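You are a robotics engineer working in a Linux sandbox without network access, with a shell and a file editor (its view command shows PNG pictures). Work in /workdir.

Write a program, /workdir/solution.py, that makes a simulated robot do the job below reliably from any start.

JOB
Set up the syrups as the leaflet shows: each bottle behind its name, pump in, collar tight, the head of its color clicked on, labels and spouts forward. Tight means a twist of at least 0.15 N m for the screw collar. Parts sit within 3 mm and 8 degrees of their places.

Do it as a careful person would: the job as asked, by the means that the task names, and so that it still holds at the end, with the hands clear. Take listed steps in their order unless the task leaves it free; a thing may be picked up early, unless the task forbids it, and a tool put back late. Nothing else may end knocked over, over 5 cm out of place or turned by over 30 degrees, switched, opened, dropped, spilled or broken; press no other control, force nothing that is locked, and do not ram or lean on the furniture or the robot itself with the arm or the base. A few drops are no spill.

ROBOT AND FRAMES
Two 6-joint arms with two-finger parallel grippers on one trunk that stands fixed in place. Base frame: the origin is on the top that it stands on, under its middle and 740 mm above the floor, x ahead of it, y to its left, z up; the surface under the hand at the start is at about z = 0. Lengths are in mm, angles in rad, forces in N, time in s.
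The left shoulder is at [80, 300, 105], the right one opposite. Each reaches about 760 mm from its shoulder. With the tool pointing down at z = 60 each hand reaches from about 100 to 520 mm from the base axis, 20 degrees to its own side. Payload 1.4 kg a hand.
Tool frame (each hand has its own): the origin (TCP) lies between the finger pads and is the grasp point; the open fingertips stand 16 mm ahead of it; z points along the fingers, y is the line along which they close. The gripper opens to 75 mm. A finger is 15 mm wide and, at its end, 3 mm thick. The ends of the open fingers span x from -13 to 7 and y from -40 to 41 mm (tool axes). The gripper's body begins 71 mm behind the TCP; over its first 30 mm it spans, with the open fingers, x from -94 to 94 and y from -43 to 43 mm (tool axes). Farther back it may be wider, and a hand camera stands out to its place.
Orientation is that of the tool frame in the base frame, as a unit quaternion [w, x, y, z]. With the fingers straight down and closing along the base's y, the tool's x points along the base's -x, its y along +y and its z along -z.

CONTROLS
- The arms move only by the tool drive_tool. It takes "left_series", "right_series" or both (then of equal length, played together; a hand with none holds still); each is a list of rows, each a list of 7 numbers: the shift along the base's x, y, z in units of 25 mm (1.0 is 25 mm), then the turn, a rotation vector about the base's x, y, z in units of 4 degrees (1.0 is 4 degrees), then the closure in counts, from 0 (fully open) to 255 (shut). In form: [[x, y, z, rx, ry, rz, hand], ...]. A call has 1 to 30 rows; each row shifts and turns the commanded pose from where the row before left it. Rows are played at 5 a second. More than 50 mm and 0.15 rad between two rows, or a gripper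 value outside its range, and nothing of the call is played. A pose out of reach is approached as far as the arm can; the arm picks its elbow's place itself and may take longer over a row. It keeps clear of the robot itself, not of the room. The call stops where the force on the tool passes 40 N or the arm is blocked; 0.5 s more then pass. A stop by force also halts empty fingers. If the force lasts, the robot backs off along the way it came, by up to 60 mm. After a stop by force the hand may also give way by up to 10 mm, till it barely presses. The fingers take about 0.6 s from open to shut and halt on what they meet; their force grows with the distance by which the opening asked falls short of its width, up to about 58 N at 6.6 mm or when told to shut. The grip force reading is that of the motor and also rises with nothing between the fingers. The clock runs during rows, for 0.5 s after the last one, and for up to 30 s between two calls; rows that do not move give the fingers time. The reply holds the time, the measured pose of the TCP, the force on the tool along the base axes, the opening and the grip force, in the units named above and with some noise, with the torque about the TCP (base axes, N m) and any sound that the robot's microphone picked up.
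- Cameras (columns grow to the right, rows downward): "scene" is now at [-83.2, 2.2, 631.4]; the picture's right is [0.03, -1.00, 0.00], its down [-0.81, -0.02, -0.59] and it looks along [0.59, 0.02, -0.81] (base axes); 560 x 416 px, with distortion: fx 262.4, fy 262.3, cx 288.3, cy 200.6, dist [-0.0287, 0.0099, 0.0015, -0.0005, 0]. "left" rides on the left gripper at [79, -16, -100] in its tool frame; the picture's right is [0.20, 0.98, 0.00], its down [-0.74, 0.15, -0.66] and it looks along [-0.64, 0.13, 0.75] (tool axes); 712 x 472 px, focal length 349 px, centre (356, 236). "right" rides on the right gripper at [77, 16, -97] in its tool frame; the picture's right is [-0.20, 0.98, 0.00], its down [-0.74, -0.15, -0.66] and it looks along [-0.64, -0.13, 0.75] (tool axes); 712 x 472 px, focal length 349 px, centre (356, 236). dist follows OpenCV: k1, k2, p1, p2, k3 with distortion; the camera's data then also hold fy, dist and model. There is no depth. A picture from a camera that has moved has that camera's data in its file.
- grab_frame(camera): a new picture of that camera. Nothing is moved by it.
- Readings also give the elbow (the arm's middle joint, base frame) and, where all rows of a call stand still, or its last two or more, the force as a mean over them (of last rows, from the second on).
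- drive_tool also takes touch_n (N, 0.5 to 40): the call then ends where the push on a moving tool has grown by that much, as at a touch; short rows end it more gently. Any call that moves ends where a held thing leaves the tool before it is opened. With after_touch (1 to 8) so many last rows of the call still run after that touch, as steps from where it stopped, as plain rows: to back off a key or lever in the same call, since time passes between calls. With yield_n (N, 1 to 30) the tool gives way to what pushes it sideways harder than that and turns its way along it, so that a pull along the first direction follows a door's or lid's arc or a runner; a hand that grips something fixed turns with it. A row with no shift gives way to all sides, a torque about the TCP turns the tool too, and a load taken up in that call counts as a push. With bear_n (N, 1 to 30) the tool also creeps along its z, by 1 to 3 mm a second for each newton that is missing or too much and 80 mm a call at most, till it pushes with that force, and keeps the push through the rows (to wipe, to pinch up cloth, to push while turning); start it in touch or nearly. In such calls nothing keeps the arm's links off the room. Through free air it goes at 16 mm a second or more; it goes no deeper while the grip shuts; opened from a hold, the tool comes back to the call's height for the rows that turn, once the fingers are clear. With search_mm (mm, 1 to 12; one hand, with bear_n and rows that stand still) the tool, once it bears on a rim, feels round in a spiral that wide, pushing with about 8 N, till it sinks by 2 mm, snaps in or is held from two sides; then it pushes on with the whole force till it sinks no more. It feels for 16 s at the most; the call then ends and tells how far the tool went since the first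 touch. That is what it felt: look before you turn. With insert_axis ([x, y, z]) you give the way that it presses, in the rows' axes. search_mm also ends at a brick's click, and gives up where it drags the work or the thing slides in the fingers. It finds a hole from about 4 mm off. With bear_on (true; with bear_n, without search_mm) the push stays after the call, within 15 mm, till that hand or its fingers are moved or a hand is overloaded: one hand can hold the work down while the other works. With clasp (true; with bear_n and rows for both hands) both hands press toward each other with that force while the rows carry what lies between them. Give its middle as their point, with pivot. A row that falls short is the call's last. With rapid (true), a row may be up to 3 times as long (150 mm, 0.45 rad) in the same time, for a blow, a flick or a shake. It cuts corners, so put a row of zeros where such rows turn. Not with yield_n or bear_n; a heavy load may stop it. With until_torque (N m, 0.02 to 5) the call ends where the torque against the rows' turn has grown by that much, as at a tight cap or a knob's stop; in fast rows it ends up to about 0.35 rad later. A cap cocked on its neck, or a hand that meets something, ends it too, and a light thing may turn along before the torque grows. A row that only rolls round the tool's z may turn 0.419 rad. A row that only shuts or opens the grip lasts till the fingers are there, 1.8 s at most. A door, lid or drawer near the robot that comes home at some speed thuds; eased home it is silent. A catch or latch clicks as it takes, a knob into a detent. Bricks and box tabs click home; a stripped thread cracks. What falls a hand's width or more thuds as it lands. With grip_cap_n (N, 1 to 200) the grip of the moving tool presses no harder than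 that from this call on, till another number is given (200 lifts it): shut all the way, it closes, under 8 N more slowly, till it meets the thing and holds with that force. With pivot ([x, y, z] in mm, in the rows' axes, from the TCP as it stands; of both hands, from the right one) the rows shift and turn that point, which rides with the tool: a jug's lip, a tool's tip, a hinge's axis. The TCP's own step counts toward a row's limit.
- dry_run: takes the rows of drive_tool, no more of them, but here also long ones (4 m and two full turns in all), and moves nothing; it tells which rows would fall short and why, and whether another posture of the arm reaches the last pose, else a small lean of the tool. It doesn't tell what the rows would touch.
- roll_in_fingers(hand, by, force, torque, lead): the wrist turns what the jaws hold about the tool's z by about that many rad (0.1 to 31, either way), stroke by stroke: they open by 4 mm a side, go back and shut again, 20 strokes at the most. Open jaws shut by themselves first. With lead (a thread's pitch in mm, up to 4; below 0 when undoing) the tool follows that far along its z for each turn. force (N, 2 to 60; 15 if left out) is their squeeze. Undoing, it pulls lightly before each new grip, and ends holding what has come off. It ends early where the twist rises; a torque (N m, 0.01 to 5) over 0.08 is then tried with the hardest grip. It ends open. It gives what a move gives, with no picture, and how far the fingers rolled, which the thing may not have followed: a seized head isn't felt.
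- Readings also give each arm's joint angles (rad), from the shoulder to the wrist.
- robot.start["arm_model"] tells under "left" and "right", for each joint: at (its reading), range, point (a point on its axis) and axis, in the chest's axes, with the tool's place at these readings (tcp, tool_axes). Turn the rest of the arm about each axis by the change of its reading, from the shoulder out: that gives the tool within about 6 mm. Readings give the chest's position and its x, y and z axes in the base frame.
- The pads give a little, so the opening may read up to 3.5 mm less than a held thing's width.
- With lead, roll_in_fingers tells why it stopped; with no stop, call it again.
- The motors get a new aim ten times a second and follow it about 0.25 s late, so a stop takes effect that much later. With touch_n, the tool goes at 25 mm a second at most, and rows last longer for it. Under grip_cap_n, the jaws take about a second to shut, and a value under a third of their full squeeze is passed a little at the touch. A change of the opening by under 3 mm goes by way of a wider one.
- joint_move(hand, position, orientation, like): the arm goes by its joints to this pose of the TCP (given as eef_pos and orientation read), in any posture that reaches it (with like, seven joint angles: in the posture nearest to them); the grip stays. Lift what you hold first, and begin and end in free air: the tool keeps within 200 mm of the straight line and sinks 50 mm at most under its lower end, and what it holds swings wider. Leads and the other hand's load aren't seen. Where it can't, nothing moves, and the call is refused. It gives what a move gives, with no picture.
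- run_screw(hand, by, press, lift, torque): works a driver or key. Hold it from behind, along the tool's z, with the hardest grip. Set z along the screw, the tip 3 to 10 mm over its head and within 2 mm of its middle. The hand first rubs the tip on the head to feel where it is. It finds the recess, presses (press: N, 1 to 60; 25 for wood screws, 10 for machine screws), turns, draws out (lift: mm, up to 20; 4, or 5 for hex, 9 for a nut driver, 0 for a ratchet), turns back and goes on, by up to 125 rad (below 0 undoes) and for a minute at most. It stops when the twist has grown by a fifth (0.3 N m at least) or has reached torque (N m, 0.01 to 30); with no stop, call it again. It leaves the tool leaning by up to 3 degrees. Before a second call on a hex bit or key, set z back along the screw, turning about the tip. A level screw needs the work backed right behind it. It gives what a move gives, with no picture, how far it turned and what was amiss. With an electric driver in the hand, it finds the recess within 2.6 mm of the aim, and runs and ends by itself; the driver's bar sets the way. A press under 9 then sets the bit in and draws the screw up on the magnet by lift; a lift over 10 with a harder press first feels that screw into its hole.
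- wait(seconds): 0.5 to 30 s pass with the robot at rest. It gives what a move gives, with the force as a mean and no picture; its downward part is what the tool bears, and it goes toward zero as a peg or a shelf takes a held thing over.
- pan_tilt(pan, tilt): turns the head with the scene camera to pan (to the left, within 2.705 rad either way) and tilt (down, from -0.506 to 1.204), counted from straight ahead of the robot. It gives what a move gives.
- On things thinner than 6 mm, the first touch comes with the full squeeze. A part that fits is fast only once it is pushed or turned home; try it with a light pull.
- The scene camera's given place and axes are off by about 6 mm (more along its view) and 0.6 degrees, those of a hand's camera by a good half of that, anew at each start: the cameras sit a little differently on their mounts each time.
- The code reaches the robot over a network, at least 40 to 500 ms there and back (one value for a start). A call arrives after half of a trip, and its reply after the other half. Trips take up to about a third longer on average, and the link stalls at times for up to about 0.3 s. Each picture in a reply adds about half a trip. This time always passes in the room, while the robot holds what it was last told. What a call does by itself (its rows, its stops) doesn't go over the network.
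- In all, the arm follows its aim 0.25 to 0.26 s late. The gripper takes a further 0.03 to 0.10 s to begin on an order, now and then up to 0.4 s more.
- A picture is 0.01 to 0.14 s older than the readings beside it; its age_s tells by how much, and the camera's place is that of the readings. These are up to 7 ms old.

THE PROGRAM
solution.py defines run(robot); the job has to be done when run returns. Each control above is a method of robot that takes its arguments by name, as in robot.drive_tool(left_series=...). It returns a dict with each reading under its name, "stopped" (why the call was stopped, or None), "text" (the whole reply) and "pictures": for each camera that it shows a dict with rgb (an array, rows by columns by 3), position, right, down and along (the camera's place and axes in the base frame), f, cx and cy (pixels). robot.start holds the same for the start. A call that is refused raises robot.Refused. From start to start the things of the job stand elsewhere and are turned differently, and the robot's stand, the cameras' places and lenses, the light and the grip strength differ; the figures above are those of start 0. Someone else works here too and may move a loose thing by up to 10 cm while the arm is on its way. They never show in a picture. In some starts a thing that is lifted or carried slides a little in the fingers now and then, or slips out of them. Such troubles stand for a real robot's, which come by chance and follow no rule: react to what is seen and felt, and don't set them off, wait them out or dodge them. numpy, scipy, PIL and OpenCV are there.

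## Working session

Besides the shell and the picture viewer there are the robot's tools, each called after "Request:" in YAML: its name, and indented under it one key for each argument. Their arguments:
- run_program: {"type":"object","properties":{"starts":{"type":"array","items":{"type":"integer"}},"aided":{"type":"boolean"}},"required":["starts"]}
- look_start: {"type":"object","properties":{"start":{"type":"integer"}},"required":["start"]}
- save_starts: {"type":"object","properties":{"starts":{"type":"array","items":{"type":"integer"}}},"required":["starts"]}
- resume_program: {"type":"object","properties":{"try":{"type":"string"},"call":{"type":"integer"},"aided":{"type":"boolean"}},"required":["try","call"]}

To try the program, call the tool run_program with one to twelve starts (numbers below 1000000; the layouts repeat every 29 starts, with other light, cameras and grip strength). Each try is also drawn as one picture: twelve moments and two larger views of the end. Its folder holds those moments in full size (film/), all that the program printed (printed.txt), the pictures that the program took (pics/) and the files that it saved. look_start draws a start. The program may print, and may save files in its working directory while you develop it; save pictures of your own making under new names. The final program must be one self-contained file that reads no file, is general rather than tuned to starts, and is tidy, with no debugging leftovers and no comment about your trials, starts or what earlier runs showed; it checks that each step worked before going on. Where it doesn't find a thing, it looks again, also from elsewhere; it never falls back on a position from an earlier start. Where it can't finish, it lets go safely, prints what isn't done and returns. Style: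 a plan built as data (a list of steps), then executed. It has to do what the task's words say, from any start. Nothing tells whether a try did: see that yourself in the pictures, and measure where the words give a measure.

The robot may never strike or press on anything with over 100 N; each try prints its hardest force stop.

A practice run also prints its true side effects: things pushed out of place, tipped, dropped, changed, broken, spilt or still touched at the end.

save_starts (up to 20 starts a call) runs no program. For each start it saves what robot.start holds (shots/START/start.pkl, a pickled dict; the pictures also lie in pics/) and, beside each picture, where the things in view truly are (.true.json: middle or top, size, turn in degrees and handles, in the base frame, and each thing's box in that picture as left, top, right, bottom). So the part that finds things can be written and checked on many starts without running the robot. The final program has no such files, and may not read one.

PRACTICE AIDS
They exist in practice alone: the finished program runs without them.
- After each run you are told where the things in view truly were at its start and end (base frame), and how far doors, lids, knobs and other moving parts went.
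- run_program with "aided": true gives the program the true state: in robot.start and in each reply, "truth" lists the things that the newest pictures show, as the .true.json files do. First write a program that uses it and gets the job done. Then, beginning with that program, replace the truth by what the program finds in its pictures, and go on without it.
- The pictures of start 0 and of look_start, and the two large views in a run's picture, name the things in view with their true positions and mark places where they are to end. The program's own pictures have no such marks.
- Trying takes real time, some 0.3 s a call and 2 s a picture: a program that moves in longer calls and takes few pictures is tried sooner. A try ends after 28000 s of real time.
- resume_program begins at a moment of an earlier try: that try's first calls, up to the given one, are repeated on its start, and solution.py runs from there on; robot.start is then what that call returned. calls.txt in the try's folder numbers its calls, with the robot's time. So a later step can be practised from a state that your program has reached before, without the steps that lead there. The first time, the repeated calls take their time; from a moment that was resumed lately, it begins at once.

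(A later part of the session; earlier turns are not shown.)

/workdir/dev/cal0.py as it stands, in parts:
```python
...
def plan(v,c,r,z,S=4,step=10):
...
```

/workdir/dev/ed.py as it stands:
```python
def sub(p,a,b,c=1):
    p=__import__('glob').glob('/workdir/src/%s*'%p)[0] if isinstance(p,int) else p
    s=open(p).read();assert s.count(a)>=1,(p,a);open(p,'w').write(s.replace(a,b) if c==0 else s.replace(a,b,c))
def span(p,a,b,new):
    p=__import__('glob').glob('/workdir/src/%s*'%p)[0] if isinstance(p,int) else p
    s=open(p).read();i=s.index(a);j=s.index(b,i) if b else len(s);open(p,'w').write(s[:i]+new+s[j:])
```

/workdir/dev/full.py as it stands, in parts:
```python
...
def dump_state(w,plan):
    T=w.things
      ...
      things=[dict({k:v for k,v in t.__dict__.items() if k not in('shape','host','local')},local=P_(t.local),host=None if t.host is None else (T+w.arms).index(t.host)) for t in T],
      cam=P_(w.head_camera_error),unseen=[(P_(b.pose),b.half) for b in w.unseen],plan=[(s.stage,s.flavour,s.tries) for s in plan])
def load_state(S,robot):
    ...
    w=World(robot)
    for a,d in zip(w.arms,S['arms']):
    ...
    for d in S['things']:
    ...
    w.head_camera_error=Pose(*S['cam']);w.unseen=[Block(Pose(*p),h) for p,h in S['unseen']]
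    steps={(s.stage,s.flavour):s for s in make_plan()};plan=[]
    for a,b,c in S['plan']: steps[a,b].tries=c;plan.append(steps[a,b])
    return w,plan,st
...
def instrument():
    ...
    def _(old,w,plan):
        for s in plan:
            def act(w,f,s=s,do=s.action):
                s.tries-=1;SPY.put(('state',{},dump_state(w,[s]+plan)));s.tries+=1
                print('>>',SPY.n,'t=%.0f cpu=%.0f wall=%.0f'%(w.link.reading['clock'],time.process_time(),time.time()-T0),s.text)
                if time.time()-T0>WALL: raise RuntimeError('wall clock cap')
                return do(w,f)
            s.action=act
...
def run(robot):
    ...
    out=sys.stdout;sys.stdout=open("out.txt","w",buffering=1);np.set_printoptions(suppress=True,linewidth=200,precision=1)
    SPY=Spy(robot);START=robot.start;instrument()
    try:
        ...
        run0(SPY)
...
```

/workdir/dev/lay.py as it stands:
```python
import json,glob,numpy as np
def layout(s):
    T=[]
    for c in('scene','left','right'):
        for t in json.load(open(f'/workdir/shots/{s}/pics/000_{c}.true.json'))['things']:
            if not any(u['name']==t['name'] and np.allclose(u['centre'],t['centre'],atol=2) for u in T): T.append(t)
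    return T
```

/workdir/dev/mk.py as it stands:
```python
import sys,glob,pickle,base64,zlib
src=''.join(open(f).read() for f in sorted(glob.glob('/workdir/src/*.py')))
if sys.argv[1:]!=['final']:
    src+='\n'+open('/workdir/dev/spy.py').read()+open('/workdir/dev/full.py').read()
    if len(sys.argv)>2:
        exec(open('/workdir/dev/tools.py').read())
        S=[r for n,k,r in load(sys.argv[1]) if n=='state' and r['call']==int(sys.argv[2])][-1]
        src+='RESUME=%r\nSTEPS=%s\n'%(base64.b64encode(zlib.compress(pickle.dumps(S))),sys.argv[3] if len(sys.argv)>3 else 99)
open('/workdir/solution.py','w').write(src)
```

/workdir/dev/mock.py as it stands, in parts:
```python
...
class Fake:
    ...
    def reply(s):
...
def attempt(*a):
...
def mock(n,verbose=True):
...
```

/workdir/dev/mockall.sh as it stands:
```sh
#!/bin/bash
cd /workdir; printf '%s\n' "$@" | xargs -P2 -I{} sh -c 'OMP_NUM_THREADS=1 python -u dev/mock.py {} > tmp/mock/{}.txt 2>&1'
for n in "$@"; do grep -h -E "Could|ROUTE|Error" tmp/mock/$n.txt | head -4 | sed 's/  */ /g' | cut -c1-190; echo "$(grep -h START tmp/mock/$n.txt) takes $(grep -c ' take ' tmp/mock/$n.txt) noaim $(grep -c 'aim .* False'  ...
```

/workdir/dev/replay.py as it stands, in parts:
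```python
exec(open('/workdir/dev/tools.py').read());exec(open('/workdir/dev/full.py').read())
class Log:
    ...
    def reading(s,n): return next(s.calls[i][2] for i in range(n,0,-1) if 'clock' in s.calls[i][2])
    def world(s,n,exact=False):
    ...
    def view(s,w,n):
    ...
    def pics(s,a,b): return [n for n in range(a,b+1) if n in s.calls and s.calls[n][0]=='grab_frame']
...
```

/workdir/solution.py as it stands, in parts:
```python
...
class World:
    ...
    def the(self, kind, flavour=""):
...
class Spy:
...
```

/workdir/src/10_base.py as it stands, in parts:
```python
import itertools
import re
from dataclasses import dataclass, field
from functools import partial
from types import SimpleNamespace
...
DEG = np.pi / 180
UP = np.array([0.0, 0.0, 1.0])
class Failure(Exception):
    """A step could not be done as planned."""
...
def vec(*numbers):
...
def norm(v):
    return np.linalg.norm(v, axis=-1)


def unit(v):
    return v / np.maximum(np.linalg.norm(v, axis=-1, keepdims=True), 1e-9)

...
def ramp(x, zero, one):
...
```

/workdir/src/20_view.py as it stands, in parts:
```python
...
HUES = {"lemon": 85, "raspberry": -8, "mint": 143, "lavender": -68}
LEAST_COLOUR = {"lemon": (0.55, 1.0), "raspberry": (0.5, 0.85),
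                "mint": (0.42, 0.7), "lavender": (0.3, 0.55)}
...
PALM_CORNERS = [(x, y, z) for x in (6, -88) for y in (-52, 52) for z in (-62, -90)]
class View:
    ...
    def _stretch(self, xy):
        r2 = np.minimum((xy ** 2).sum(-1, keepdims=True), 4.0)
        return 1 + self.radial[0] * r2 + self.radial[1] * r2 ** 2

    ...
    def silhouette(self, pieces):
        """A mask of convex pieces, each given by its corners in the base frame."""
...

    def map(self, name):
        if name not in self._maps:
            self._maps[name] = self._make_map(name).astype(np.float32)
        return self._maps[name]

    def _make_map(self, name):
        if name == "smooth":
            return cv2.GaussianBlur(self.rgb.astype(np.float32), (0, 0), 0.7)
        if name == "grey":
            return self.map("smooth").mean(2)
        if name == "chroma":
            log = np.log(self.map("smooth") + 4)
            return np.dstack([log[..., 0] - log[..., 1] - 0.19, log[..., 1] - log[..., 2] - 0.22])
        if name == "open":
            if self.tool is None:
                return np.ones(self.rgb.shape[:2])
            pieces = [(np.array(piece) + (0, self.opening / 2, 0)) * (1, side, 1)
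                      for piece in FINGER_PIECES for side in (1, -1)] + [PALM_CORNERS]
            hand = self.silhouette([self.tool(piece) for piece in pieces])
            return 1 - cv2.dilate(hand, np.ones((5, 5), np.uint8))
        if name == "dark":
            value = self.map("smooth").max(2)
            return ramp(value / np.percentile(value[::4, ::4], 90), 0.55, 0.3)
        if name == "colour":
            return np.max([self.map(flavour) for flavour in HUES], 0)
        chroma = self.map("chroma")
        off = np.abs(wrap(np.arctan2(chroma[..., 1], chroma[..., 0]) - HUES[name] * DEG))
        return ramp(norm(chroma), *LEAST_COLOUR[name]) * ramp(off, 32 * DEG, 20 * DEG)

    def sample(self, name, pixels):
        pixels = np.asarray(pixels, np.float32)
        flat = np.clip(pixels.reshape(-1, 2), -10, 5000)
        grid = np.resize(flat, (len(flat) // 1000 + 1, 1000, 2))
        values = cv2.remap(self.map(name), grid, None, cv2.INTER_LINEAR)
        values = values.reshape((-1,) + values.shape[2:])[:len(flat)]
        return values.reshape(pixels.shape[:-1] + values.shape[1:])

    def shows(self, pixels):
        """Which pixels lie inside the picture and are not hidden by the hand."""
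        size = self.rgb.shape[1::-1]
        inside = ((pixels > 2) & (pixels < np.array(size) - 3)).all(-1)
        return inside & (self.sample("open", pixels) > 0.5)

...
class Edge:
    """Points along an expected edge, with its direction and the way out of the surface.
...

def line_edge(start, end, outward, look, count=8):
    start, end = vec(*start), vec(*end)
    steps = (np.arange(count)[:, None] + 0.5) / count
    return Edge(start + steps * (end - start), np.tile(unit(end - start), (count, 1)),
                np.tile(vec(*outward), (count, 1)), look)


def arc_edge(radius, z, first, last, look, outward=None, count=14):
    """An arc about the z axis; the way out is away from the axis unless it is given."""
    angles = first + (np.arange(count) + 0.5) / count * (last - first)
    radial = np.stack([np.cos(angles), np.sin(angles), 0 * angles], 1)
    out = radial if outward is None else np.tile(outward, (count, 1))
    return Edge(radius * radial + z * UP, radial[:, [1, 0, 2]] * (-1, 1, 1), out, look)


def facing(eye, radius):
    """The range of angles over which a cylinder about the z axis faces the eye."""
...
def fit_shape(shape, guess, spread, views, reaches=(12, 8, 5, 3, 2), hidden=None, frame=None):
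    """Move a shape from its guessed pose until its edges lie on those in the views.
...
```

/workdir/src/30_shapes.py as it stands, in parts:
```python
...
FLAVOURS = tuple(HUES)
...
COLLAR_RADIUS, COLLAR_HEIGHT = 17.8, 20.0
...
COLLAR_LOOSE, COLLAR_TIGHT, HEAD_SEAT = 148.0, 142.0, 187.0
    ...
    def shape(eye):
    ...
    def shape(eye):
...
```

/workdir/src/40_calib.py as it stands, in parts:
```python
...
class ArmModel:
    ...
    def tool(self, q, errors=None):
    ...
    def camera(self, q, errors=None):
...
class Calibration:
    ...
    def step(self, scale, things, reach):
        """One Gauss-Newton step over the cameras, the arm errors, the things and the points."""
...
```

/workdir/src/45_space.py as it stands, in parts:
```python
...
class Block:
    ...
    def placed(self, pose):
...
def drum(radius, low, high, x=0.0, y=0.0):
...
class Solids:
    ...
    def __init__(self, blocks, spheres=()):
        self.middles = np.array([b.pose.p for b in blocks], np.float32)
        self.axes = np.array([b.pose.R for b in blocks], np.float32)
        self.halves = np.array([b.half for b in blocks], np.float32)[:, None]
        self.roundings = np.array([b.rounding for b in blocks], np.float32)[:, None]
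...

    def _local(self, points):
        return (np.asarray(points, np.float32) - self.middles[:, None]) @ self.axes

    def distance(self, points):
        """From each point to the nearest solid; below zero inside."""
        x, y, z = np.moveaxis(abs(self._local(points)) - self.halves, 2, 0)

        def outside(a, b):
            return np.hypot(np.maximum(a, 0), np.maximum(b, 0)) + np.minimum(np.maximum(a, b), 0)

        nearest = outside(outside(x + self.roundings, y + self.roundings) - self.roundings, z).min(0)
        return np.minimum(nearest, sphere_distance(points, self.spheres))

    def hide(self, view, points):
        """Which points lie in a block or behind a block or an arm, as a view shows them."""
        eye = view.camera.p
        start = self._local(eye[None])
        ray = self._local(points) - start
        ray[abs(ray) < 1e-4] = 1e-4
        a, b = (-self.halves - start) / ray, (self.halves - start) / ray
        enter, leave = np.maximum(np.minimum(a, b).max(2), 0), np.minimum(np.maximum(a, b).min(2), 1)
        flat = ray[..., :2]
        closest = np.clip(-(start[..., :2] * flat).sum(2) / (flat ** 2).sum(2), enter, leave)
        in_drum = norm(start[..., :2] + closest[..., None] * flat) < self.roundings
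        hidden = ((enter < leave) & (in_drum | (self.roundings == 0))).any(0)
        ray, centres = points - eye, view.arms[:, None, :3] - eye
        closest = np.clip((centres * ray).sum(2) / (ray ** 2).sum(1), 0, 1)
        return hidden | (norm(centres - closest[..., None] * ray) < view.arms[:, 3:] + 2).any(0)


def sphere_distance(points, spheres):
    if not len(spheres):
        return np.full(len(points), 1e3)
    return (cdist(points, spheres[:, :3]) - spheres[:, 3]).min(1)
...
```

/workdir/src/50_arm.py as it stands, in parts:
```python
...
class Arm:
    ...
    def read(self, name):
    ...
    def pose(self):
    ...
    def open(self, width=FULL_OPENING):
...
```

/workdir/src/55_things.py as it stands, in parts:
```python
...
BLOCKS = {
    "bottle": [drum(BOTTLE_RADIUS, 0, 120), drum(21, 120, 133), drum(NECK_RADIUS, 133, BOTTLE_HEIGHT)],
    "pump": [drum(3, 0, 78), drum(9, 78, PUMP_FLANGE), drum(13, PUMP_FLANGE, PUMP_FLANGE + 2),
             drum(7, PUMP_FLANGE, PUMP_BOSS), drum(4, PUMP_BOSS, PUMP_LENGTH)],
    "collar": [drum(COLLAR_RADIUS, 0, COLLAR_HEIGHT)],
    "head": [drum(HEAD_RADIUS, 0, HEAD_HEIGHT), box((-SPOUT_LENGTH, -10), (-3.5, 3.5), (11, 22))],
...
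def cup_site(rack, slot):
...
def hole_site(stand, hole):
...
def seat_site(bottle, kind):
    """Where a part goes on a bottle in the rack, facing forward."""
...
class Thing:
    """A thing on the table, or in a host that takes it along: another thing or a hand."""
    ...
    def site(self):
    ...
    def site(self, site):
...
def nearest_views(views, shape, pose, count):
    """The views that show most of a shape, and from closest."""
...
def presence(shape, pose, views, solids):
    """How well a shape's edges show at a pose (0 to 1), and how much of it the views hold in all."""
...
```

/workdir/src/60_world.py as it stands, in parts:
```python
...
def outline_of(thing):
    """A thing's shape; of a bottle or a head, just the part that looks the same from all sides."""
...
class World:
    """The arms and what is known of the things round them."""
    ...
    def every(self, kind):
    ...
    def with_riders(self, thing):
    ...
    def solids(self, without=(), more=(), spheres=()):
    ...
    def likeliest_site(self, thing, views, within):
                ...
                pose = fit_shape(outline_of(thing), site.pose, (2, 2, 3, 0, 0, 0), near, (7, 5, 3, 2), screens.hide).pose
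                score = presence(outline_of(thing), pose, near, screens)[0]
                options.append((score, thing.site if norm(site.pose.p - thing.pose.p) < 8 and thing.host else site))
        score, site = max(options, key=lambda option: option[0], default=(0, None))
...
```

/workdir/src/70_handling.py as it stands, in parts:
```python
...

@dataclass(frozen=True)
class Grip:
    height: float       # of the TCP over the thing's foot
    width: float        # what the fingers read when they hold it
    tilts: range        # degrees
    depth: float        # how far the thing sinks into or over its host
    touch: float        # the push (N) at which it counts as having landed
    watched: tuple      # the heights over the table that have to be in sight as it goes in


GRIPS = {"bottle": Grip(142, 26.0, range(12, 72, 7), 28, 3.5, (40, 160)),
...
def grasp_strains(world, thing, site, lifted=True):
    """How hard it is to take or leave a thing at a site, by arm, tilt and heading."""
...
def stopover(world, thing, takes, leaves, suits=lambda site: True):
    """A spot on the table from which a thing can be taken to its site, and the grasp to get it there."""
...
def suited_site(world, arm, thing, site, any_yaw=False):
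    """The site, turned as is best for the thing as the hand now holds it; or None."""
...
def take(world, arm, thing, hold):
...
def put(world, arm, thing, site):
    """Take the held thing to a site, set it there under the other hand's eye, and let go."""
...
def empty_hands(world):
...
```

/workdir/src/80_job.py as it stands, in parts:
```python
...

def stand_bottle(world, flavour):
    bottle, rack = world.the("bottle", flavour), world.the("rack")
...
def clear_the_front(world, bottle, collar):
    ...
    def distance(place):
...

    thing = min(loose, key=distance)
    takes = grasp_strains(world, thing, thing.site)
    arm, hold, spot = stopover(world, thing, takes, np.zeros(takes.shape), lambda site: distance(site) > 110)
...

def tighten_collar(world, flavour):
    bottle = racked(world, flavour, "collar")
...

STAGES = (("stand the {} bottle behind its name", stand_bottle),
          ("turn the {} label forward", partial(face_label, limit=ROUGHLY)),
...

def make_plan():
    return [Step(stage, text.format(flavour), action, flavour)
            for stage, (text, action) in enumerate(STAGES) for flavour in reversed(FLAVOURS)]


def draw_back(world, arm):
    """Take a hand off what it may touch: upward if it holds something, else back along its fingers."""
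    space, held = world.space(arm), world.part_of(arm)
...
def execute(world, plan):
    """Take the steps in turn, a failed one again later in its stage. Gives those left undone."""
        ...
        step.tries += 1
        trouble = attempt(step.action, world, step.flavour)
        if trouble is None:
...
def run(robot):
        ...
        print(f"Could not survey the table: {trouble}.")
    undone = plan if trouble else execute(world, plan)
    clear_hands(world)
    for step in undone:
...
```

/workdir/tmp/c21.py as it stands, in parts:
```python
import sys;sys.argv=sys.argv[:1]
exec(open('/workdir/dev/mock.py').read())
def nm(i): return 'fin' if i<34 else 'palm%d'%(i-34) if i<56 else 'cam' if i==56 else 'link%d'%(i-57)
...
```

```bash
cd /workdir && python - <<'E'
exec(open('dev/ed.py').read())
sub(10,'import re\n','import re\nfrom copy import copy\n')
span(80,'''    thing = min(loose, key=distance)
''','def tighten_collar','''    move_away(world, min(loose, key=distance), lambda site: distance(site) > 110)


''')
sub(80,'def stand_bottle(','''def move_away(world, thing, suits):
    takes = grasp_strains(world, thing, thing.site)
    arm, hold, spot = stopover(world, thing, takes, np.zeros(takes.shape), suits)
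    take(world, arm, thing, hold)
    put(world, arm, thing, suited_site(world, arm, thing, spot) or suited_site(world, arm, thing, spot, True) or spot)


def free_cornered_parts(world):
    """Move into the open what would be hard to get at once the rack is full."""
    rack, later = world.the("rack"), copy(world)
    later.things = [thing for thing in world.things if thing.kind not in ("bottle", "pump")]
    later.fixed = world.fixed + [block.placed(cup_site(rack, slot).pose) for slot in range(4)
                                 for block in BLOCKS["bottle"] + [drum(COLLAR_RADIUS, 0, HEAD_SEAT)]]

    def grasps(thing, site):
        return np.isfinite(grasp_strains(later, thing, site)).sum()

    empty_hands(world)
    for thing in world.every("collar") + world.every("head"):
        if grasps(thing, thing.site) < 4:
            move_away(world, thing, lambda site: norm(site.pose.p - rack.pose.p) > 260 and grasps(thing, site) > 40)


def stand_bottle(''')
span(80,'@dataclass\nclass Step','STAGES =','''@dataclass
class Step:
    stage: int          # the steps of one stage may be taken in any order
    text: str
    action: callable
    tries: int = 0
    needed: bool = True


''')
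span(80,'def make_plan','def draw_back','''def make_plan():
    return [Step(0, "move cornered parts into the open", free_cornered_parts, needed=False)] + [
        Step(stage, text.format(flavour), partial(action, flavour=flavour))
        for stage, (text, action) in enumerate(STAGES, 1) for flavour in reversed(FLAVOURS)]


''')
sub(80,'attempt(step.action, world, step.flavour)','attempt(step.action, world)')
sub(80,'''    undone = plan if trouble else execute(world, plan)
''','''    undone = [step for step in (plan if trouble else execute(world, plan)) if step.needed]
''')
F='/workdir/dev/full.py'
sub(F,"plan=[(s.stage,s.flavour,s.tries) for s in plan]","plan=[(s.stage,s.text,s.tries) for s in plan]")
sub(F,"steps={(s.stage,s.flavour):s for s in make_plan()};plan=[]\n    for a,b,c in S['plan']: steps[a,b].tries=c;plan.append(steps[a,b])","steps={(s.stage,s.text):s for s in make_plan()};plan=[]\n    for a,b,c in S['plan']:\n        if (a,b) in steps: steps[a,b].tries=c;plan.append(steps[a,b])")
sub(F,"def act(w,f,s=s","def act(w,s=s");sub(F,"return do(w,f)","return do(w)")
E
nohup dev/mockall.sh 21 22 12 27 24 0 1 2 3 4 5 6 7 8 9 10 11 14 16 17 18 20 23 25 28 > tmp/mockall.txt 2>&1 &
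sleep 300; grep -h -E "Could|START|Error" /workdir/tmp/mock/{21,22,12,27}.txt | cut -c1-200; head -8 /workdir/tmp/mock/21.txt /workdir/tmp/mock/22.txt; grep -h twist /workdir/tmp/mock/{21,22,12,27}.txt
```

```text
START 21 clock 1018 calls 480 pics 258 cpu 153
START 22 clock 1025 calls 467 pics 245 cpu 150
==> /workdir/tmp/mock/21.txt <==
      take collar right [ 491. -205.   22.] head -70 tilt 39
      aim left True dist 308 off 48 elev 9
      leave right [ 330. -478.   21.] head -40 tilt 39 room 34
Done: move cornered parts into the open.
      take lavender bottle left [278. 214. 142.] head -42 tilt 54
      aim right True dist 189 off 4 elev -5
      leave left [ 397. -151.  161.] head -49 tilt 55 room 29
Done: stand the lavender bottle behind its name.

==> /workdir/tmp/mock/22.txt <==
      take collar right [ 474. -176.   22.] head 130 tilt 1
      aim left True dist 309 off 50 elev 10
      leave right [ 330. -482.   21.] head 69 tilt 1 room 23
Done: move cornered parts into the open.
      take lavender bottle left [395. 238. 142.] head -38 tilt 61
      aim right True dist 239 off 11 elev 9
      leave left [ 391. -109.  156.] head -10 tilt 60 room 31
Done: stand the lavender bottle behind its name.
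      twist right tilt 39 from 72 stroke -50 | hold [ 393. -151.  117.] head -7 tilt 95
      twist right tilt 39 from 79 stroke -50 | hold [392. -70. 117.] head -7 tilt 90
      twist left tilt 39 from -30 stroke -60 | hold [391.   9. 117.] head 8 tilt 90
      twist right tilt 47 from 81 stroke -70 | hold [392.  91. 119.] head -63 tilt 90
      twist right tilt 39 from 79 stroke -50 | hold [ 390. -106.  118.] head -8 tilt 90
      twist right tilt 39 from 89 stroke -60 | hold [390. -27. 115.] head -9 tilt 90
      twist left tilt 39 from -40 stroke -40 | hold [391.  53. 116.] head -1 tilt 90
      twist right tilt 47 from 79 stroke -60 | hold [393. 135. 116.] head -64 tilt 90
      twist right tilt 39 from 90 stroke -70 | hold [ 284. -102.  116.] head -17 tilt 90
      twist right tilt 39 from 100 stroke -80 | hold [284. -22. 117.] head -16 tilt 90
      twist left tilt 39 from -20 stroke -70 | hold [284.  57. 116.] head 17 tilt 90
      twist right tilt 39 from 79 stroke -40 | hold [286. 139. 103.] head -64 tilt 83
      twist right tilt 39 from 71 stroke -50 | hold [ 373. -166.  117.] head -8 tilt 95
      twist right tilt 39 from 82 stroke -50 | hold [373. -86. 117.] head -8 tilt 90
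      twist left tilt 39 from -31 stroke -60 | hold [373.  -6. 115.] head 8 tilt 90
      twist right tilt 39 from 81 stroke -70 | hold [373.  75. 119.] head -72 tilt 90
```

```bash
cd /workdir && cat > tmp/tour.py <<'E'
import sys;sys.argv=sys.argv[:1]
exec(open('/workdir/dev/mock.py').read())
for n in (0,3,7):
    fake=Fake(n);w=World(fake);World.look=lambda w,a:a.hand;fake.pan_tilt=lambda **k:fake.reply()
    def fa(w,v): print(n,len(v),v.count('left'),'t',round(fake.t),'rows',fake.rows,round(time.time()-t));raise Failure('x')
    World.find_all=fa;t=time.time();print(attempt(w.survey))
E
OMP_NUM_THREADS=1 python tmp/tour.py
```

```text
0 28 14 t 115 rows 443 7
0 56 28 t 222 rows 857 14
x
3 28 14 t 115 rows 445 4
3 56 28 t 222 rows 860 8
x
7 28 14 t 115 rows 444 6
7 56 28 t 222 rows 858 10
x
```

```bash
cd /workdir; cat tmp/mockall.txt; grep -h -E "Could|START|Error|ROUTE" tmp/mock/*.txt | cut -c1-150 | sed 's/  */ /g'; cat > tmp/seat.py <<'E'
exec(open('/workdir/dev/replay.py').read())
L=Log('020_start14')
for S in L.states[4::2]:
    n=S['call'];P=L.pics(n-8,n)[-2:]
    w=L.world(n);V=[L.view(w,k) for k in P];w.link.reading=L.reading(n);o=[]
    for kind in ('pump','collar'):
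        t=Thing(kind,globals()[kind+'_shape']);row=[]
        for site in [seat_site(b,kind) for b in w.every('bottle')]+[hole_site(w.the('stand'),h) for h in range(4) if kind=='pump']:
            there=[u for u in w.every(kind) if norm(u.pose.p-site.pose.p)<20]
            screens=w.solids(w.with_riders(site.host));near=nearest_views(V,t.shape,site.pose,4)
            if near:
                p=fit_shape(t.shape,site.pose,(2,2,3,0,0,0),near,(7,5,3,2),screens.hide).pose;s=presence(t.shape,p,near,screens)
                if s[1]>.3: row.append('%s%.2f'%('+' if there else '-',s[0]))
        o.append(kind+' '+' '.join(row))
    print(n,*o)
E
python tmp/seat.py
```

```text
 ROUTE 0 1 right True 2.1s ['attempt', 'tighten_collar', 'travel', 'fly'] [ 331. -146. 225.] head 80 tilt 39 -> [295. -42. 117.] head 16 tilt 90
START 0 clock 961 calls 416 pics 231 cpu 135
START 1 clock 988 calls 440 pics 236 cpu 140
 ROUTE 12 1 right True 2.6s ['attempt', 'tighten_collar', 'travel', 'fly'] [388. 63. 68.] head 104 tilt 50 -> [244. 45. 117.] head 16 tilt 90
START 12 clock 976 calls 441 pics 236 cpu 174
START 13 clock 920 calls 399 pics 234 cpu 88
 ROUTE 15 1 left True 2.5s ['attempt', 'tighten_collar', 'travel', 'fly'] [295. 143. 118.] head -65 tilt 65 -> [ 344. -158. 113.] head -8 tilt 9
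START 15 clock 1055 calls 484 pics 260 cpu 96
 ROUTE 19 1 left True 2.6s ['attempt', 'tighten_collar', 'travel', 'fly'] [290. 122. 152.] head -52 tilt 65 -> [ 288. -146. 123.] head -16 tilt 
START 19 clock 1028 calls 427 pics 243 cpu 102
START 2 clock 1005 calls 448 pics 236 cpu 157
 ROUTE 21 1 left True 7.4s ['attempt', 'tighten_collar', 'travel', 'fly'] [337. 178. 138.] head -65 tilt 65 -> [ 351. -145. 113.] head -7 tilt 9
START 21 clock 1018 calls 480 pics 258 cpu 153
 ROUTE 22 1 left True 3.2s ['bring', 'put', 'travel', 'fly'] [ 274. -280. 59.] head -60 tilt 47 -> [392. 135. 261.] head -31 tilt 46
 ROUTE 22 2 right True 2.5s ['make_room', 'park', 'travel', 'fly'] [348. 54. 117.] head -1 tilt 90 -> [ 157. -508. 235.] head -65 tilt 20
START 22 clock 1025 calls 467 pics 245 cpu 150
 ROUTE 24 1 right True 4.1s ['attempt', 'tighten_collar', 'travel', 'fly'] [ 353. -401. 74.] head -0 tilt 15 -> [294. -93. 117.] head 15 tilt 9
 ROUTE 24 2 right True 2.4s ['make_room', 'park', 'travel', 'fly'] [295. -94. 117.] head 15 tilt 90 -> [ 157. -508. 235.] head -65 tilt 20
START 24 clock 1021 calls 453 pics 242 cpu 150
START 26 clock 914 calls 410 pics 230 cpu 73
 ROUTE 27 1 left True 6.9s ['attempt', 'tighten_collar', 'travel', 'fly'] [337. 128. 171.] head -65 tilt 80 -> [ 332. -160. 113.] head -8 tilt 9
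START 27 clock 999 calls 443 pics 244 cpu 172
 ROUTE 3 1 left True 4.4s ['attempt', 'tighten_collar', 'travel', 'fly'] [340. 75. 153.] head -65 tilt 65 -> [ 329. -202. 113.] head -16 tilt 9
 ROUTE 3 2 left True 2.8s ['attempt', 'tighten_collar', 'travel', 'fly'] [327. -54. 118.] head 1 tilt 90 -> [363. 70. 117.] head -80 tilt 90
START 3 clock 996 calls 459 pics 242 cpu 138
 ROUTE 4 1 left True 2.1s ['close_on', 'come_near', 'travel', 'fly'] [238. 30. 116.] head -16 tilt 90 -> [155. 80. 75.] head 5 tilt 15
 ROUTE 4 2 right True 2.1s ['attempt', 'tighten_collar', 'travel', 'fly'] [387. 143. 69.] head 104 tilt 50 -> [238. 86. 117.] head 16 tilt 90
 ROUTE 4 3 left True 2.8s ['attempt', 'tighten_collar', 'travel', 'fly'] [246. 111. 225.] head -20 tilt 39 -> [256. 214. 122.] head -56 tilt 83
238 pump -0.27 -0.18 -0.10 collar -0.05 -0.02 -0.00 -0.00
265 pump -0.16 -0.21 -0.20 -0.13 +0.66 +0.40 +0.65 +0.47 collar -0.05 -0.08 -0.04 -0.00
273 pump -0.15 -0.12 -0.17 collar -0.01 -0.00 -0.01
390 pump -0.16 -0.17 +0.46 +0.48 -0.29 collar -0.01 -0.00 -0.01 -0.02
521 pump +0.45 +0.47 +0.51 +0.57 collar -0.06 -0.02 -0.04 -0.02
606 pump +0.45 +0.34 +0.29 +0.37 -0.19 -0.24 collar -0.00 -0.00 +0.78 +0.73
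719 pump +0.34 +0.38 +0.33 +0.44 collar +0.62 +0.76 +0.59 +0.61
1104 pump +0.25 +0.23 +0.28 +0.34 -0.40 -0.12 -0.16 -0.23 collar +0.35 +0.40 +0.50 +0.46
1224 pump +0.15 +0.31 collar +0.54 +0.63 +0.18
1377 pump +0.12 +0.45 +0.29 -0.09 -0.11 -0.08 -0.17 collar +0.21 +0.51 +0.82
1385 pump +0.33 +0.42 +0.35 +0.27 -0.14 -0.24 collar +0.34 +0.75 +0.79 +0.67
1428 pump +0.35 +0.31 +0.37 +0.32 -0.24 -0.09 -0.08 -0.20 collar +0.74 +0.73 +0.57 +0.73
1504 pump +0.44 +0.28 +0.26 +0.18 collar +0.59 +0.32 +0.43 +0.69
1551 pump +0.41 +0.21 +0.20 +0.21 -0.17 collar +0.33 +0.49 +0.26 +0.76
1566 pump +0.28 +0.30 +0.23 +0.23 -0.20 collar +0.75 +0.78 +0.39 +0.78
```

```bash
cd /workdir && python - <<'E'
exec(open('dev/ed.py').read())
sub(60,'score = presence(outline_of(thing), pose, near, screens)[0]\n','score = presence(outline_of(thing), pose, near, screens)[0] + 0.08\n')
E
for d in runs/01[5-9]* runs/020*; do echo $d $(stat -c %y $d/calls.txt | cut -c12-19) $(tail -1 $d/calls.txt | cut -c1-40) $(grep '>>' $d/out.txt 2>/dev/null | tail -1 | cut -c1-30); done; ls runs/020_start0; stat -c '%y %n' runs/020_start0/pics/* | sed -n '1p;$p'; df -h /workdir | tail -1; du -sh runs
```

```text
runs/015_start0 00:00:00 256 417.8 s grab_frame
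runs/016_start0 00:00:00 296 460.5 s grab_frame
runs/017_start0 00:00:00 216 346.9 s grab_frame
runs/018_start3 00:00:00 61 108.5 s grab_frame
runs/019_start14 00:00:00 61 125.8 s grab_frame
runs/019_start20 00:00:00 61 109.5 s grab_frame
runs/019_start25 00:00:00 61 134.2 s grab_frame
runs/019_start28 00:00:00 61 126.8 s grab_frame
runs/020_start0 00:00:00 1583 2693.1 s drive_tool >> 1572 t=2662 cpu=285 see tha
runs/020_start14 00:00:00 1576 2672.0 s drive_tool >> 1566 t=2641 cpu=279 see tha
runs/020_start20 00:00:00 2453 3580.5 s drive_tool >> 2388 t=3504 cpu=542 see tha
runs/020_start3 00:00:00 1211 1356.7 s drive_tool >> 1144 t=1295 cpu=357 see tha
calls.txt
film
film.png
log.pk
out.txt
pics
printed.txt
solution.py
1970-01-01 00:00:00.000000000 +0000 runs/020_start0/pics/000_left.json
1970-01-01 00:00:00.000000000 +0000 runs/020_start0/pics/913_right.png
/dev/vda        252G  3.4G   78G   5% /
1.6G	runs
```

```bash
cd /workdir && python - <<'E'
exec(open('dev/ed.py').read())
sub('/workdir/dev/full.py',"if time.time()-T0>WALL:","if time.time()-T0>WALL or abs(T0-BUILT)<20000 and time.time()>BUILT+WALL+1500:")
sub('/workdir/dev/full.py',"    SPY=Spy(robot);","    print('began',round(T0-BUILT));SPY=Spy(robot);")
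sub('/workdir/dev/mk.py',"    if len(sys.argv)>2:","    src+='BUILT=%d\\n'%__import__('time').time()\n    if len(sys.argv)>2:")
E
python dev/mk.py && python -c "import solution" && python -m pyflakes solution.py 2>&1 | head
```

```text
python3.13: No module named pyflakes
```

Request:
run_program:
  starts: [20,32,33,36,38,41,44,48,50,51,55,56]
  aided: true

```text
start 20: the simulator could not run this start; take another

start 32: the simulator could not run this start; take another

start 33: the simulator could not run this start; take another

start 36: the simulator could not run this start; take another

start 38: the simulator could not run this start; take another

start 41: the simulator could not run this start; take another

start 44: the simulator could not run this start; take another

start 48: the simulator could not run this start; take another

start 50: the simulator could not run this start; take another

start 51: the simulator could not run this start; take another

start 55: the simulator could not run this start; take another

start 56: the simulator could not run this start; take another
```

```bash
cd /workdir; ls runs | tail -5; cat tmp/mockall.txt | grep -v "ROUTE.*True"; free -m; ps aux | grep mock | head -3; wc -c solution.py runs/020_start0/solution.py
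```

```text
021_start48
021_start50
021_start51
021_start55
021_start56
               total        used        free      shared  buff/cache   available
Mem:            3984         467        3318          13         422        3517
Swap:              0           0           0
agent     5585  0.0  0.0   5260   520 ?        S    19:52   0:00 /bin/bash dev/mockall.sh 21 22 12 27 24 0 1 2 3 4 5 6 7 8 9 10 11 14 16 17 18 20 23 25 28
agent     5588  0.0  0.0   3660  1152 ?        S    19:52   0:00 xargs -P2 -I{} sh -c OMP_NUM_THREADS=1 python -u dev/mock.py {} > tmp/mock/{}.txt 2>&1
agent     5948  0.0  0.0   5260   516 ?        S    20:17   0:00 sh -c OMP_NUM_THREADS=1 python -u dev/mock.py 18 > tmp/mock/18.txt 2>&1
121471 solution.py
109585 runs/020_start0/solution.py
231056 total
```

```bash
cd /workdir && ls -la runs/021_start20 runs/021_start50; stat -c '%y %n' runs/021*; for d in runs/021_start20; do tail -n 5 $d/*.txt 2>/dev/null; done; grep -h -E "Could|START|Error" tmp/mock/*.txt | cut -c1-100 | xargs -d'\n' -n3; ps aux --sort=-%cpu | head -5 | cut -c1-160
```

```text
runs/021_start20:
total 12324
drwxr-xr-x  4 agent agent     4096 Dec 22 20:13 .
drwxr-xr-x 40 agent agent     4096 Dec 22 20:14 ..
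drwxr-xr-x  2 agent agent     4096 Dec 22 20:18 .link
-rw-r--r--  1 agent agent 12472065 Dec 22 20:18 log.pk
-rw-r--r--  1 agent agent       10 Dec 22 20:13 out.txt
drwxr-xr-x  2 agent agent     4096 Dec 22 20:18 pics
-rw-r--r--  1 agent agent        0 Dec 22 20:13 printed.txt
-rw-r--r--  1 agent agent   121471 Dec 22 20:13 solution.py

runs/021_start50:
total 12872
drwxr-xr-x  4 agent agent     4096 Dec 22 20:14 .
drwxr-xr-x 40 agent agent     4096 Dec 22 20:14 ..
drwxr-xr-x  2 agent agent     4096 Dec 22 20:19 .link
-rw-r--r--  1 agent agent 13030578 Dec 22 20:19 log.pk
-rw-r--r--  1 agent agent       10 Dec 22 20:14 out.txt
drwxr-xr-x  2 agent agent     4096 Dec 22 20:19 pics
-rw-r--r--  1 agent agent        0 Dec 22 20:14 printed.txt
-rw-r--r--  1 agent agent   121471 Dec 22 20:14 solution.py
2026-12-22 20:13:42.072360521 +0000 runs/021_start20
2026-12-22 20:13:02.643347856 +0000 runs/021_start32
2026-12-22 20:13:00.729987580 +0000 runs/021_start33
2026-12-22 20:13:41.069509841 +0000 runs/021_start36
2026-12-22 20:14:33.935299881 +0000 runs/021_start38
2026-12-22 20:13:43.047742640 +0000 runs/021_start41
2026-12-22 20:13:02.043850101 +0000 runs/021_start44
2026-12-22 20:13:02.404118332 +0000 runs/021_start48
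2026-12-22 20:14:31.764507440 +0000 runs/021_start50
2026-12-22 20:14:31.775520254 +0000 runs/021_start51
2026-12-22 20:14:21.741618104 +0000 runs/021_start55
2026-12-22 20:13:39.831386242 +0000 runs/021_start56
==> runs/021_start20/out.txt <==
began 147

==> runs/021_start20/printed.txt <==
START 0 clock 961 calls 416 pics 231 cpu 135 START 1 clock 988 calls 440 pics 236 cpu 140 START 10 clock 877 calls 398 pics 231 cpu 119
START 11 clock 1167 calls 556 pics 259 cpu 189 START 12 clock 976 calls 441 pics 236 cpu 174 START 13 clock 920 calls 399 pics 234 cpu 88
START 14 clock 956 calls 432 pics 231 cpu 152 START 15 clock 1055 calls 484 pics 260 cpu 96 START 16 clock 995 calls 439 pics 241 cpu 178
START 17 clock 1058 calls 475 pics 243 cpu 839 START 18 clock 931 calls 420 pics 236 cpu 764 START 19 clock 1028 calls 427 pics 243 cpu 102
START 2 clock 1005 calls 448 pics 236 cpu 157 START 20 clock 1057 calls 498 pics 247 cpu 119 START 21 clock 1018 calls 480 pics 258 cpu 153
START 22 clock 1025 calls 467 pics 245 cpu 150 START 23 clock 989 calls 449 pics 237 cpu 133 START 24 clock 1021 calls 453 pics 242 cpu 150
START 26 clock 914 calls 410 pics 230 cpu 73 START 27 clock 999 calls 443 pics 244 cpu 172 START 3 clock 996 calls 459 pics 242 cpu 138
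START 4 clock 1162 calls 544 pics 256 cpu 172 START 5 clock 921 calls 410 pics 228 cpu 142 START 6 clock 1084 calls 491 pics 248 cpu 162
START 7 clock 1001 calls 451 pics 240 cpu 137 START 8 clock 969 calls 444 pics 242 cpu 124 START 9 clock 1005 calls 474 pics 243 cpu 118
USER       PID %CPU %MEM    VSZ   RSS TTY      STAT START   TIME COMMAND
root         1  0.3  0.3  66848 13920 ?        S<Ll 13:28   1:38 /process_api --firecracker-init --addr 0.0.0.0:2024 --max-ws-buffer-size 32768 --block-local-co
```

```bash
cd /workdir && grep -n '\.map(\|"grey"\|"chroma"' src/*.py | grep -v "^src/20"; python - <<'E'
exec(open('dev/ed.py').read())
span(20,'    def map(self, name):','    def shows(','''    def map(self, name):
        """A picture made from this one, packed into whole numbers: 255 times its values."""
        if name not in self._maps:
            for each, values in self._make_maps(name):
                self._maps[each] = (255 * values + 0.5).astype(np.uint16 if each == "smooth" else np.uint8)
        return self._maps[name]

    def _make_maps(self, name):
        if name == "open":
            pieces = [(np.array(piece) + (0, self.opening / 2, 0)) * (1, side, 1)
                      for piece in FINGER_PIECES for side in (1, -1)] + [PALM_CORNERS]
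            hand = self.silhouette([self.tool(piece) for piece in pieces if self.tool])
            yield name, 1 - cv2.dilate(hand, np.ones((5, 5), np.uint8))
            return
        smooth = cv2.GaussianBlur(self.rgb.astype(np.float32), (0, 0), 0.7)
        yield "smooth", smooth
        red, green, blue = cv2.split(smooth)
        value = np.maximum(np.maximum(red, green), blue)
        yield "dark", ramp(value / np.percentile(value[::4, ::4], 90), 0.55, 0.3)
        warm, fresh = np.log((red + 4) / (green + 4)) - 0.19, np.log((green + 4) / (blue + 4)) - 0.22
        strength, hue = np.hypot(warm, fresh), np.arctan2(fresh, warm)
        for flavour in HUES:
            off = abs(hue - HUES[flavour] * DEG)
            yield flavour, ramp(strength, *LEAST_COLOUR[flavour]) * ramp(off, 32 * DEG, 20 * DEG)

    def sample(self, name, pixels):
        if name == "colour":
            return np.max([self.sample(flavour, pixels) for flavour in HUES], 0)
        pixels = np.asarray(pixels, np.float32)
        flat = np.clip(pixels.reshape(-1, 2), -10, 5000)
        grid = np.resize(flat, (len(flat) // 1000 + 1, 1000, 2))
        values = cv2.remap(self.map(name), grid, None, cv2.INTER_LINEAR)
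        values = values.reshape((-1,) + values.shape[2:])[:len(flat)]
        return values.reshape(pixels.shape[:-1] + values.shape[1:]) * np.float32(1 / 255)

''')
E
OMP_NUM_THREADS=1 python -m cProfile -s tottime tmp/mem.py 021_start50 | head -32 | cut -c1-250; grep -v "ROUTE.*True" tmp/mockall.txt
```

```text
src/40_calib.py:80:        mask = cv2.erode(view.map("open").astype(np.uint8), np.ones((21, 21), np.uint8))
base 89
tour 118
cal 235 17.00917223
eof
peak 296 153.512200544 19
[445.  396.9] [400.4 317.1] [490.3 149.4] [266.6 215.6] [371.6 -37.6] [536.4  -7.8] [ 470.  -358.6] [ 278.2 -244.3] [ 479.4 -204.9] [ 289.3 -329.9] [ 327.1 -394.5] [209.3 -30.1] [185.6  75.4] [ 168.9 -154.8] [256.1  48.6]
         33438573 function calls (33413213 primitive calls) in 173.655 seconds

   Ordered by: internal time

   ncalls  tottime  percall  cumtime  percall filename:lineno(function)
   923324   32.892    0.000   32.892    0.000 {method 'reduce' of 'numpy.ufunc' objects}
    14351   15.587    0.001   40.140    0.003 45_space.py:54(hide)
    91760   12.642    0.000   12.642    0.000 {remap}
    12274    9.228    0.001   98.339    0.008 20_view.py:248(edge_evidence)
    71057    6.563    0.000   11.009    0.000 20_view.py:31(project)
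   298878    5.887    0.000   20.067    0.000 20_view.py:112(line_edge)
   642140    4.678    0.000    8.302    0.000 _shape_base_impl.py:1211(tile)
   439393    4.518    0.000   12.120    0.000 _linalg.py:2623(norm)
       28    3.510    0.125    3.510    0.125 {method 'detectAndCompute' of 'cv2.Feature2D' objects}
94304/84128    3.323    0.000   23.653    0.000 20_view.py:81(sample)
    51115    3.032    0.000   15.161    0.000 20_view.py:91(shows)
      166    2.991    0.018    2.991    0.018 {findEssentialMat}
     6379    2.506    0.000   22.727    0.004 20_view.py:172(match_edges)
  2333945    2.498    0.000    2.498    0.000 {built-in method numpy.array}
    20865    2.460    0.000   27.487    0.001 20_view.py:161(drawn_edges)
    61342    2.386    0.000    4.089    0.000 20_view.py:119(arc_edge)
   148367    2.341    0.000    2.495    0.000 _methods.py:98(_clip)
   253299    1.985    0.000    2.183    0.000 10_base.py:100(__call__)
    91760    1.980    0.000    2.981    0.000 fromnumeric.py:1533(resize)
    84085    1.871    0.000    4.605    0.000 20_view.py:27(_stretch)
   350722    1.793    0.000    5.645    0.000 10_base.py:71(unit)
START 21 clock 1018 calls 480 pics 258 cpu 153 takes 20 noaim 0 strokes 50 50 60 70
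START 22 clock 1025 calls 467 pics 245 cpu 150 takes 18 noaim 1 strokes 50 60 40 60
START 12 clock 976 calls 441 pics 236 cpu 174 takes 18 noaim 2 strokes 70 80 70 40
START 27 clock 999 calls 443 pics 244 cpu 172 takes 19 noaim 2 strokes 50 50 60 70
START 24 clock 1021 calls 453 pics 242 cpu 150 takes 18 noaim 1 strokes 60 60 60 70
START 0 clock 961 calls 416 pics 231 cpu 135 takes 17 noaim 0 strokes 60 60 60 50
START 1 clock 988 calls 440 pics 236 cpu 140 takes 17 noaim 3 strokes 50 50 40 70
START 2 clock 1005 calls 448 pics 236 cpu 157 takes 18 noaim 3 strokes 70 70 70 30
START 3 clock 996 calls 459 pics 242 cpu 138 takes 17 noaim 1 strokes 40 60 40 80
START 4 clock 1162 calls 544 pics 256 cpu 172 takes 18 noaim 0 strokes 60 80 70 30
START 5 clock 921 calls 410 pics 228 cpu 142 takes 17 noaim 3 strokes 40 70 70 70
START 6 clock 1084 calls 491 pics 248 cpu 162 takes 18 noaim 3 strokes 30 70 80 60
START 7 clock 1001 calls 451 pics 240 cpu 137 takes 18 noaim 2 strokes 30 60 60 70
START 8 clock 969 calls 444 pics 242 cpu 124 takes 18 noaim 1 strokes 50 50 30 70
START 9 clock 1005 calls 474 pics 243 cpu 118 takes 17 noaim 0 strokes 30 50 50 80
START 10 clock 877 calls 398 pics 231 cpu 119 takes 17 noaim 1 strokes 50 40 60 70
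START 11 clock 1167 calls 556 pics 259 cpu 189 takes 19 noaim 3 strokes 30 50 60 80
START 14 clock 956 calls 432 pics 231 cpu 152 takes 16 noaim 1 strokes 50 30 60 80
START 16 clock 995 calls 439 pics 241 cpu 178 takes 18 noaim 1 strokes 30 50 60 80
START 17 clock 1058 calls 475 pics 243 cpu 839 takes 18 noaim 3 strokes 40 60 70 70
START 18 clock 931 calls 420 pics 236 cpu 764 takes 17 noaim 0 strokes 50 50 30 80
START 20 clock 1057 calls 498 pics 247 cpu 119 takes 18 noaim 1 strokes 30 70 80 60
START 23 clock 989 calls 449 pics 237 cpu 133 takes 18 noaim 6 strokes 60 70 30 60
 ROUTE 25 2 left False 11.9s ['bring', 'put', 'travel', 'fly'] [ 250. -283. 59.] head -70 tilt 47 -> [373. 177. 261.] head -19 tilt 46
START 25 clock 982 calls 453 pics 242 cpu 127 takes 18 noaim 1 strokes 70 50 50 50
START 28 clock 971 calls 426 pics 228 cpu 119 takes 17 noaim 4 strokes 60 60 30 60
```

```bash
cd /workdir && grep -m1 '>>' runs/020_start*/out.txt | cut -c1-60; python - <<'E'
exec(open('dev/ed.py').read())
sub(10,'''    return np.linalg.norm(v, axis=-1)
''','''    return np.sqrt(np.einsum("...i,...i", v, v))
''')
sub(10,'''    return v / np.maximum(np.linalg.norm(v, axis=-1, keepdims=True), 1e-9)''','''    return v / np.maximum(norm(v), 1e-9)[..., None]''')
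span(45,'    def _local(self','def sphere_distance','''    def _local(self, points):
        """The points in each block's frame, by axis, block and point."""
        return np.moveaxis(self.axes @ (np.asarray(points, np.float32).T - self.middles[..., None]), 1, 0)

    def distance(self, points):
        """From each point to the nearest solid; below zero inside."""
        x, y, z = abs(self._local(points)) - self.halves

        def outside(a, b):
            return np.sqrt(np.maximum(a, 0) ** 2 + np.maximum(b, 0) ** 2) + np.minimum(np.maximum(a, b), 0)

        nearest = outside(outside(x + self.roundings, y + self.roundings) - self.roundings, z).min(0)
        return np.minimum(nearest, sphere_distance(points, self.spheres))

    def hide(self, view, points):
        """Which points lie in a block or behind a block or an arm, as a view shows them."""
        eye = view.camera.p
        start = self._local(eye[None])
        ray = self._local(points) - start
        ray[abs(ray) < 1e-4] = 1e-4
        middle, half = -start / ray, self.halves / abs(ray)
        enter, leave = np.maximum((middle - half).max(0), 0), np.minimum((middle + half).min(0), 1)
        closest = np.clip(-(start[:2] * ray[:2]).sum(0) / (ray[:2] ** 2).sum(0), enter, leave)
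        in_drum = ((start[:2] + closest * ray[:2]) ** 2).sum(0) < self.roundings ** 2
        hidden = ((enter < leave) & (in_drum | (self.roundings == 0))).any(0)
        ray, centres = points - eye, view.arms[:, :3] - eye
        along, lengths = centres @ ray.T, norm(ray) ** 2
        closest = np.clip(along / lengths, 0, 1)
        apart = norm(centres)[:, None] ** 2 - 2 * closest * along + closest ** 2 * lengths
        return hidden | (apart < (view.arms[:, 3:] + 2) ** 2).any(0)


''')
sub(45,'np.array([b.pose.R for b in blocks], np.float32)','np.array([b.pose.R.T for b in blocks], np.float32)')
sub(45,'np.array([b.half for b in blocks], np.float32)[:, None]','np.array([b.half for b in blocks], np.float32).T[..., None]')
sub(20,'''        r2 = np.minimum((xy ** 2).sum(-1, keepdims=True), 4.0)
''','''        if not self.radial.any():
            return 1.0
        r2 = np.minimum(norm(xy)[..., None] ** 2, 4.0)
''')
span(20,'        size = self.rgb.shape[1::-1]','        return inside &','''        (rows, columns, _), (x, y) = self.rgb.shape, np.moveaxis(pixels, -1, 0)
        inside = (x > 2) & (x < columns - 3) & (y > 2) & (y < rows - 3)
''')
span(20,'def line_edge(','def facing(','''def line_edge(start, end, outward, look, count=8):
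    start, span, ones = vec(*start), np.subtract(end, start), np.ones((count, 1))
    steps = np.arange(0.5, count)[:, None] / count
    return Edge(start + steps * span, ones * span / norm(span), ones * outward, look)


def arc_edge(radius, z, first, last, look, outward=None, count=14):
    """An arc about the z axis; the way out is away from the axis unless it is given."""
    angles = first + np.arange(0.5, count) / count * (last - first)
    radial = np.array([np.cos(angles), np.sin(angles), 0 * angles]).T
    out = radial if outward is None else np.ones((count, 1)) * outward
    return Edge(radius * radial + z * UP, radial[:, [1, 0, 2]] * (-1, 1, 1), out, look)


''')
sub(40,'view.map("open").astype(np.uint8)','view.map("open")')
E
OMP_NUM_THREADS=1 python -m cProfile -s tottime tmp/mem.py 021_start50 | head -24 | cut -c1-250; OMP_NUM_THREADS=1 python tmp/mem.py 021_start41; ps aux --sort=-%cpu | head -3 | cut -c1-160
```

```text
runs/020_start0/out.txt:>> 63 t=129 cpu=113 stand the lavend
runs/020_start14/out.txt:>> 63 t=129 cpu=113 stand the laven
runs/020_start20/out.txt:>> 63 t=113 cpu=113 stand the laven
runs/020_start3/out.txt:>> 63 t=112 cpu=110 stand the lavend
base 90
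tour 119
cal 219 16.411371216000003
eof
peak 281 104.88412369599999 19
[445.  396.9] [400.4 317.1] [490.3 149.4] [266.6 215.6] [371.6 -37.6] [536.4  -7.8] [ 470.  -358.6] [ 278.2 -244.3] [ 479.4 -204.9] [ 289.3 -329.9] [ 327.1 -394.5] [209.3 -30.1] [185.6  75.4] [ 168.9 -154.8] [256.1  48.6]
         25634748 function calls (25609384 primitive calls) in 124.604 seconds

   Ordered by: internal time

   ncalls  tottime  percall  cumtime  percall filename:lineno(function)
    91760   11.937    0.000   11.937    0.000 {remap}
    12274    7.798    0.001   55.376    0.005 20_view.py:249(edge_evidence)
    14351    6.051    0.000   10.593    0.001 45_space.py:55(hide)
    71057    5.787    0.000    6.562    0.000 20_view.py:33(project)
   298878    5.332    0.000   10.233    0.000 20_view.py:114(line_edge)
       28    4.494    0.161    4.494    0.161 {method 'detectAndCompute' of 'cv2.Feature2D' objects}
   418465    4.402    0.000    4.402    0.000 {method 'reduce' of 'numpy.ufunc' objects}
      166    3.122    0.019    3.122    0.019 {findEssentialMat}
94304/84128    3.114    0.000   22.305    0.000 20_view.py:83(sample)
    51115    2.929    0.000   11.386    0.000 20_view.py:93(shows)
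     6379    2.851    0.000   20.204    0.003 20_view.py:173(match_edges)
   448689    2.547    0.000    2.547    0.000 {built-in method numpy._core._multiarray_umath.c_einsum}
    20865    2.360    0.000   19.118    0.001 20_view.py:162(drawn_edges)
base 87
tour 116
cal 240 18.561570206
eof
peak 297 88.159954377 19
[462.5 426.1] [302.8 330.8] [378.5 139.9] [358.7 245.5] [279.8  11.7] [441.7  69.1] [ 398.8 -315.3] [ 211.6 -241.5] [ 269.1 -208.4] [ 206. -320.] [ 278.1 -412.8] [133.6 -19.4] [157.  129.3] [ 179.4 -136.8] [124.1  51.7]
USER       PID %CPU %MEM    VSZ   RSS TTY      STAT START   TIME COMMAND
root         1  0.3  0.3  66844 13928 ?        S<Ll 13:28   1:40 /process_api --firecracker-init --addr 0.0.0.0:2024 --max-ws-buffer-size 32768 --block-local-co
```

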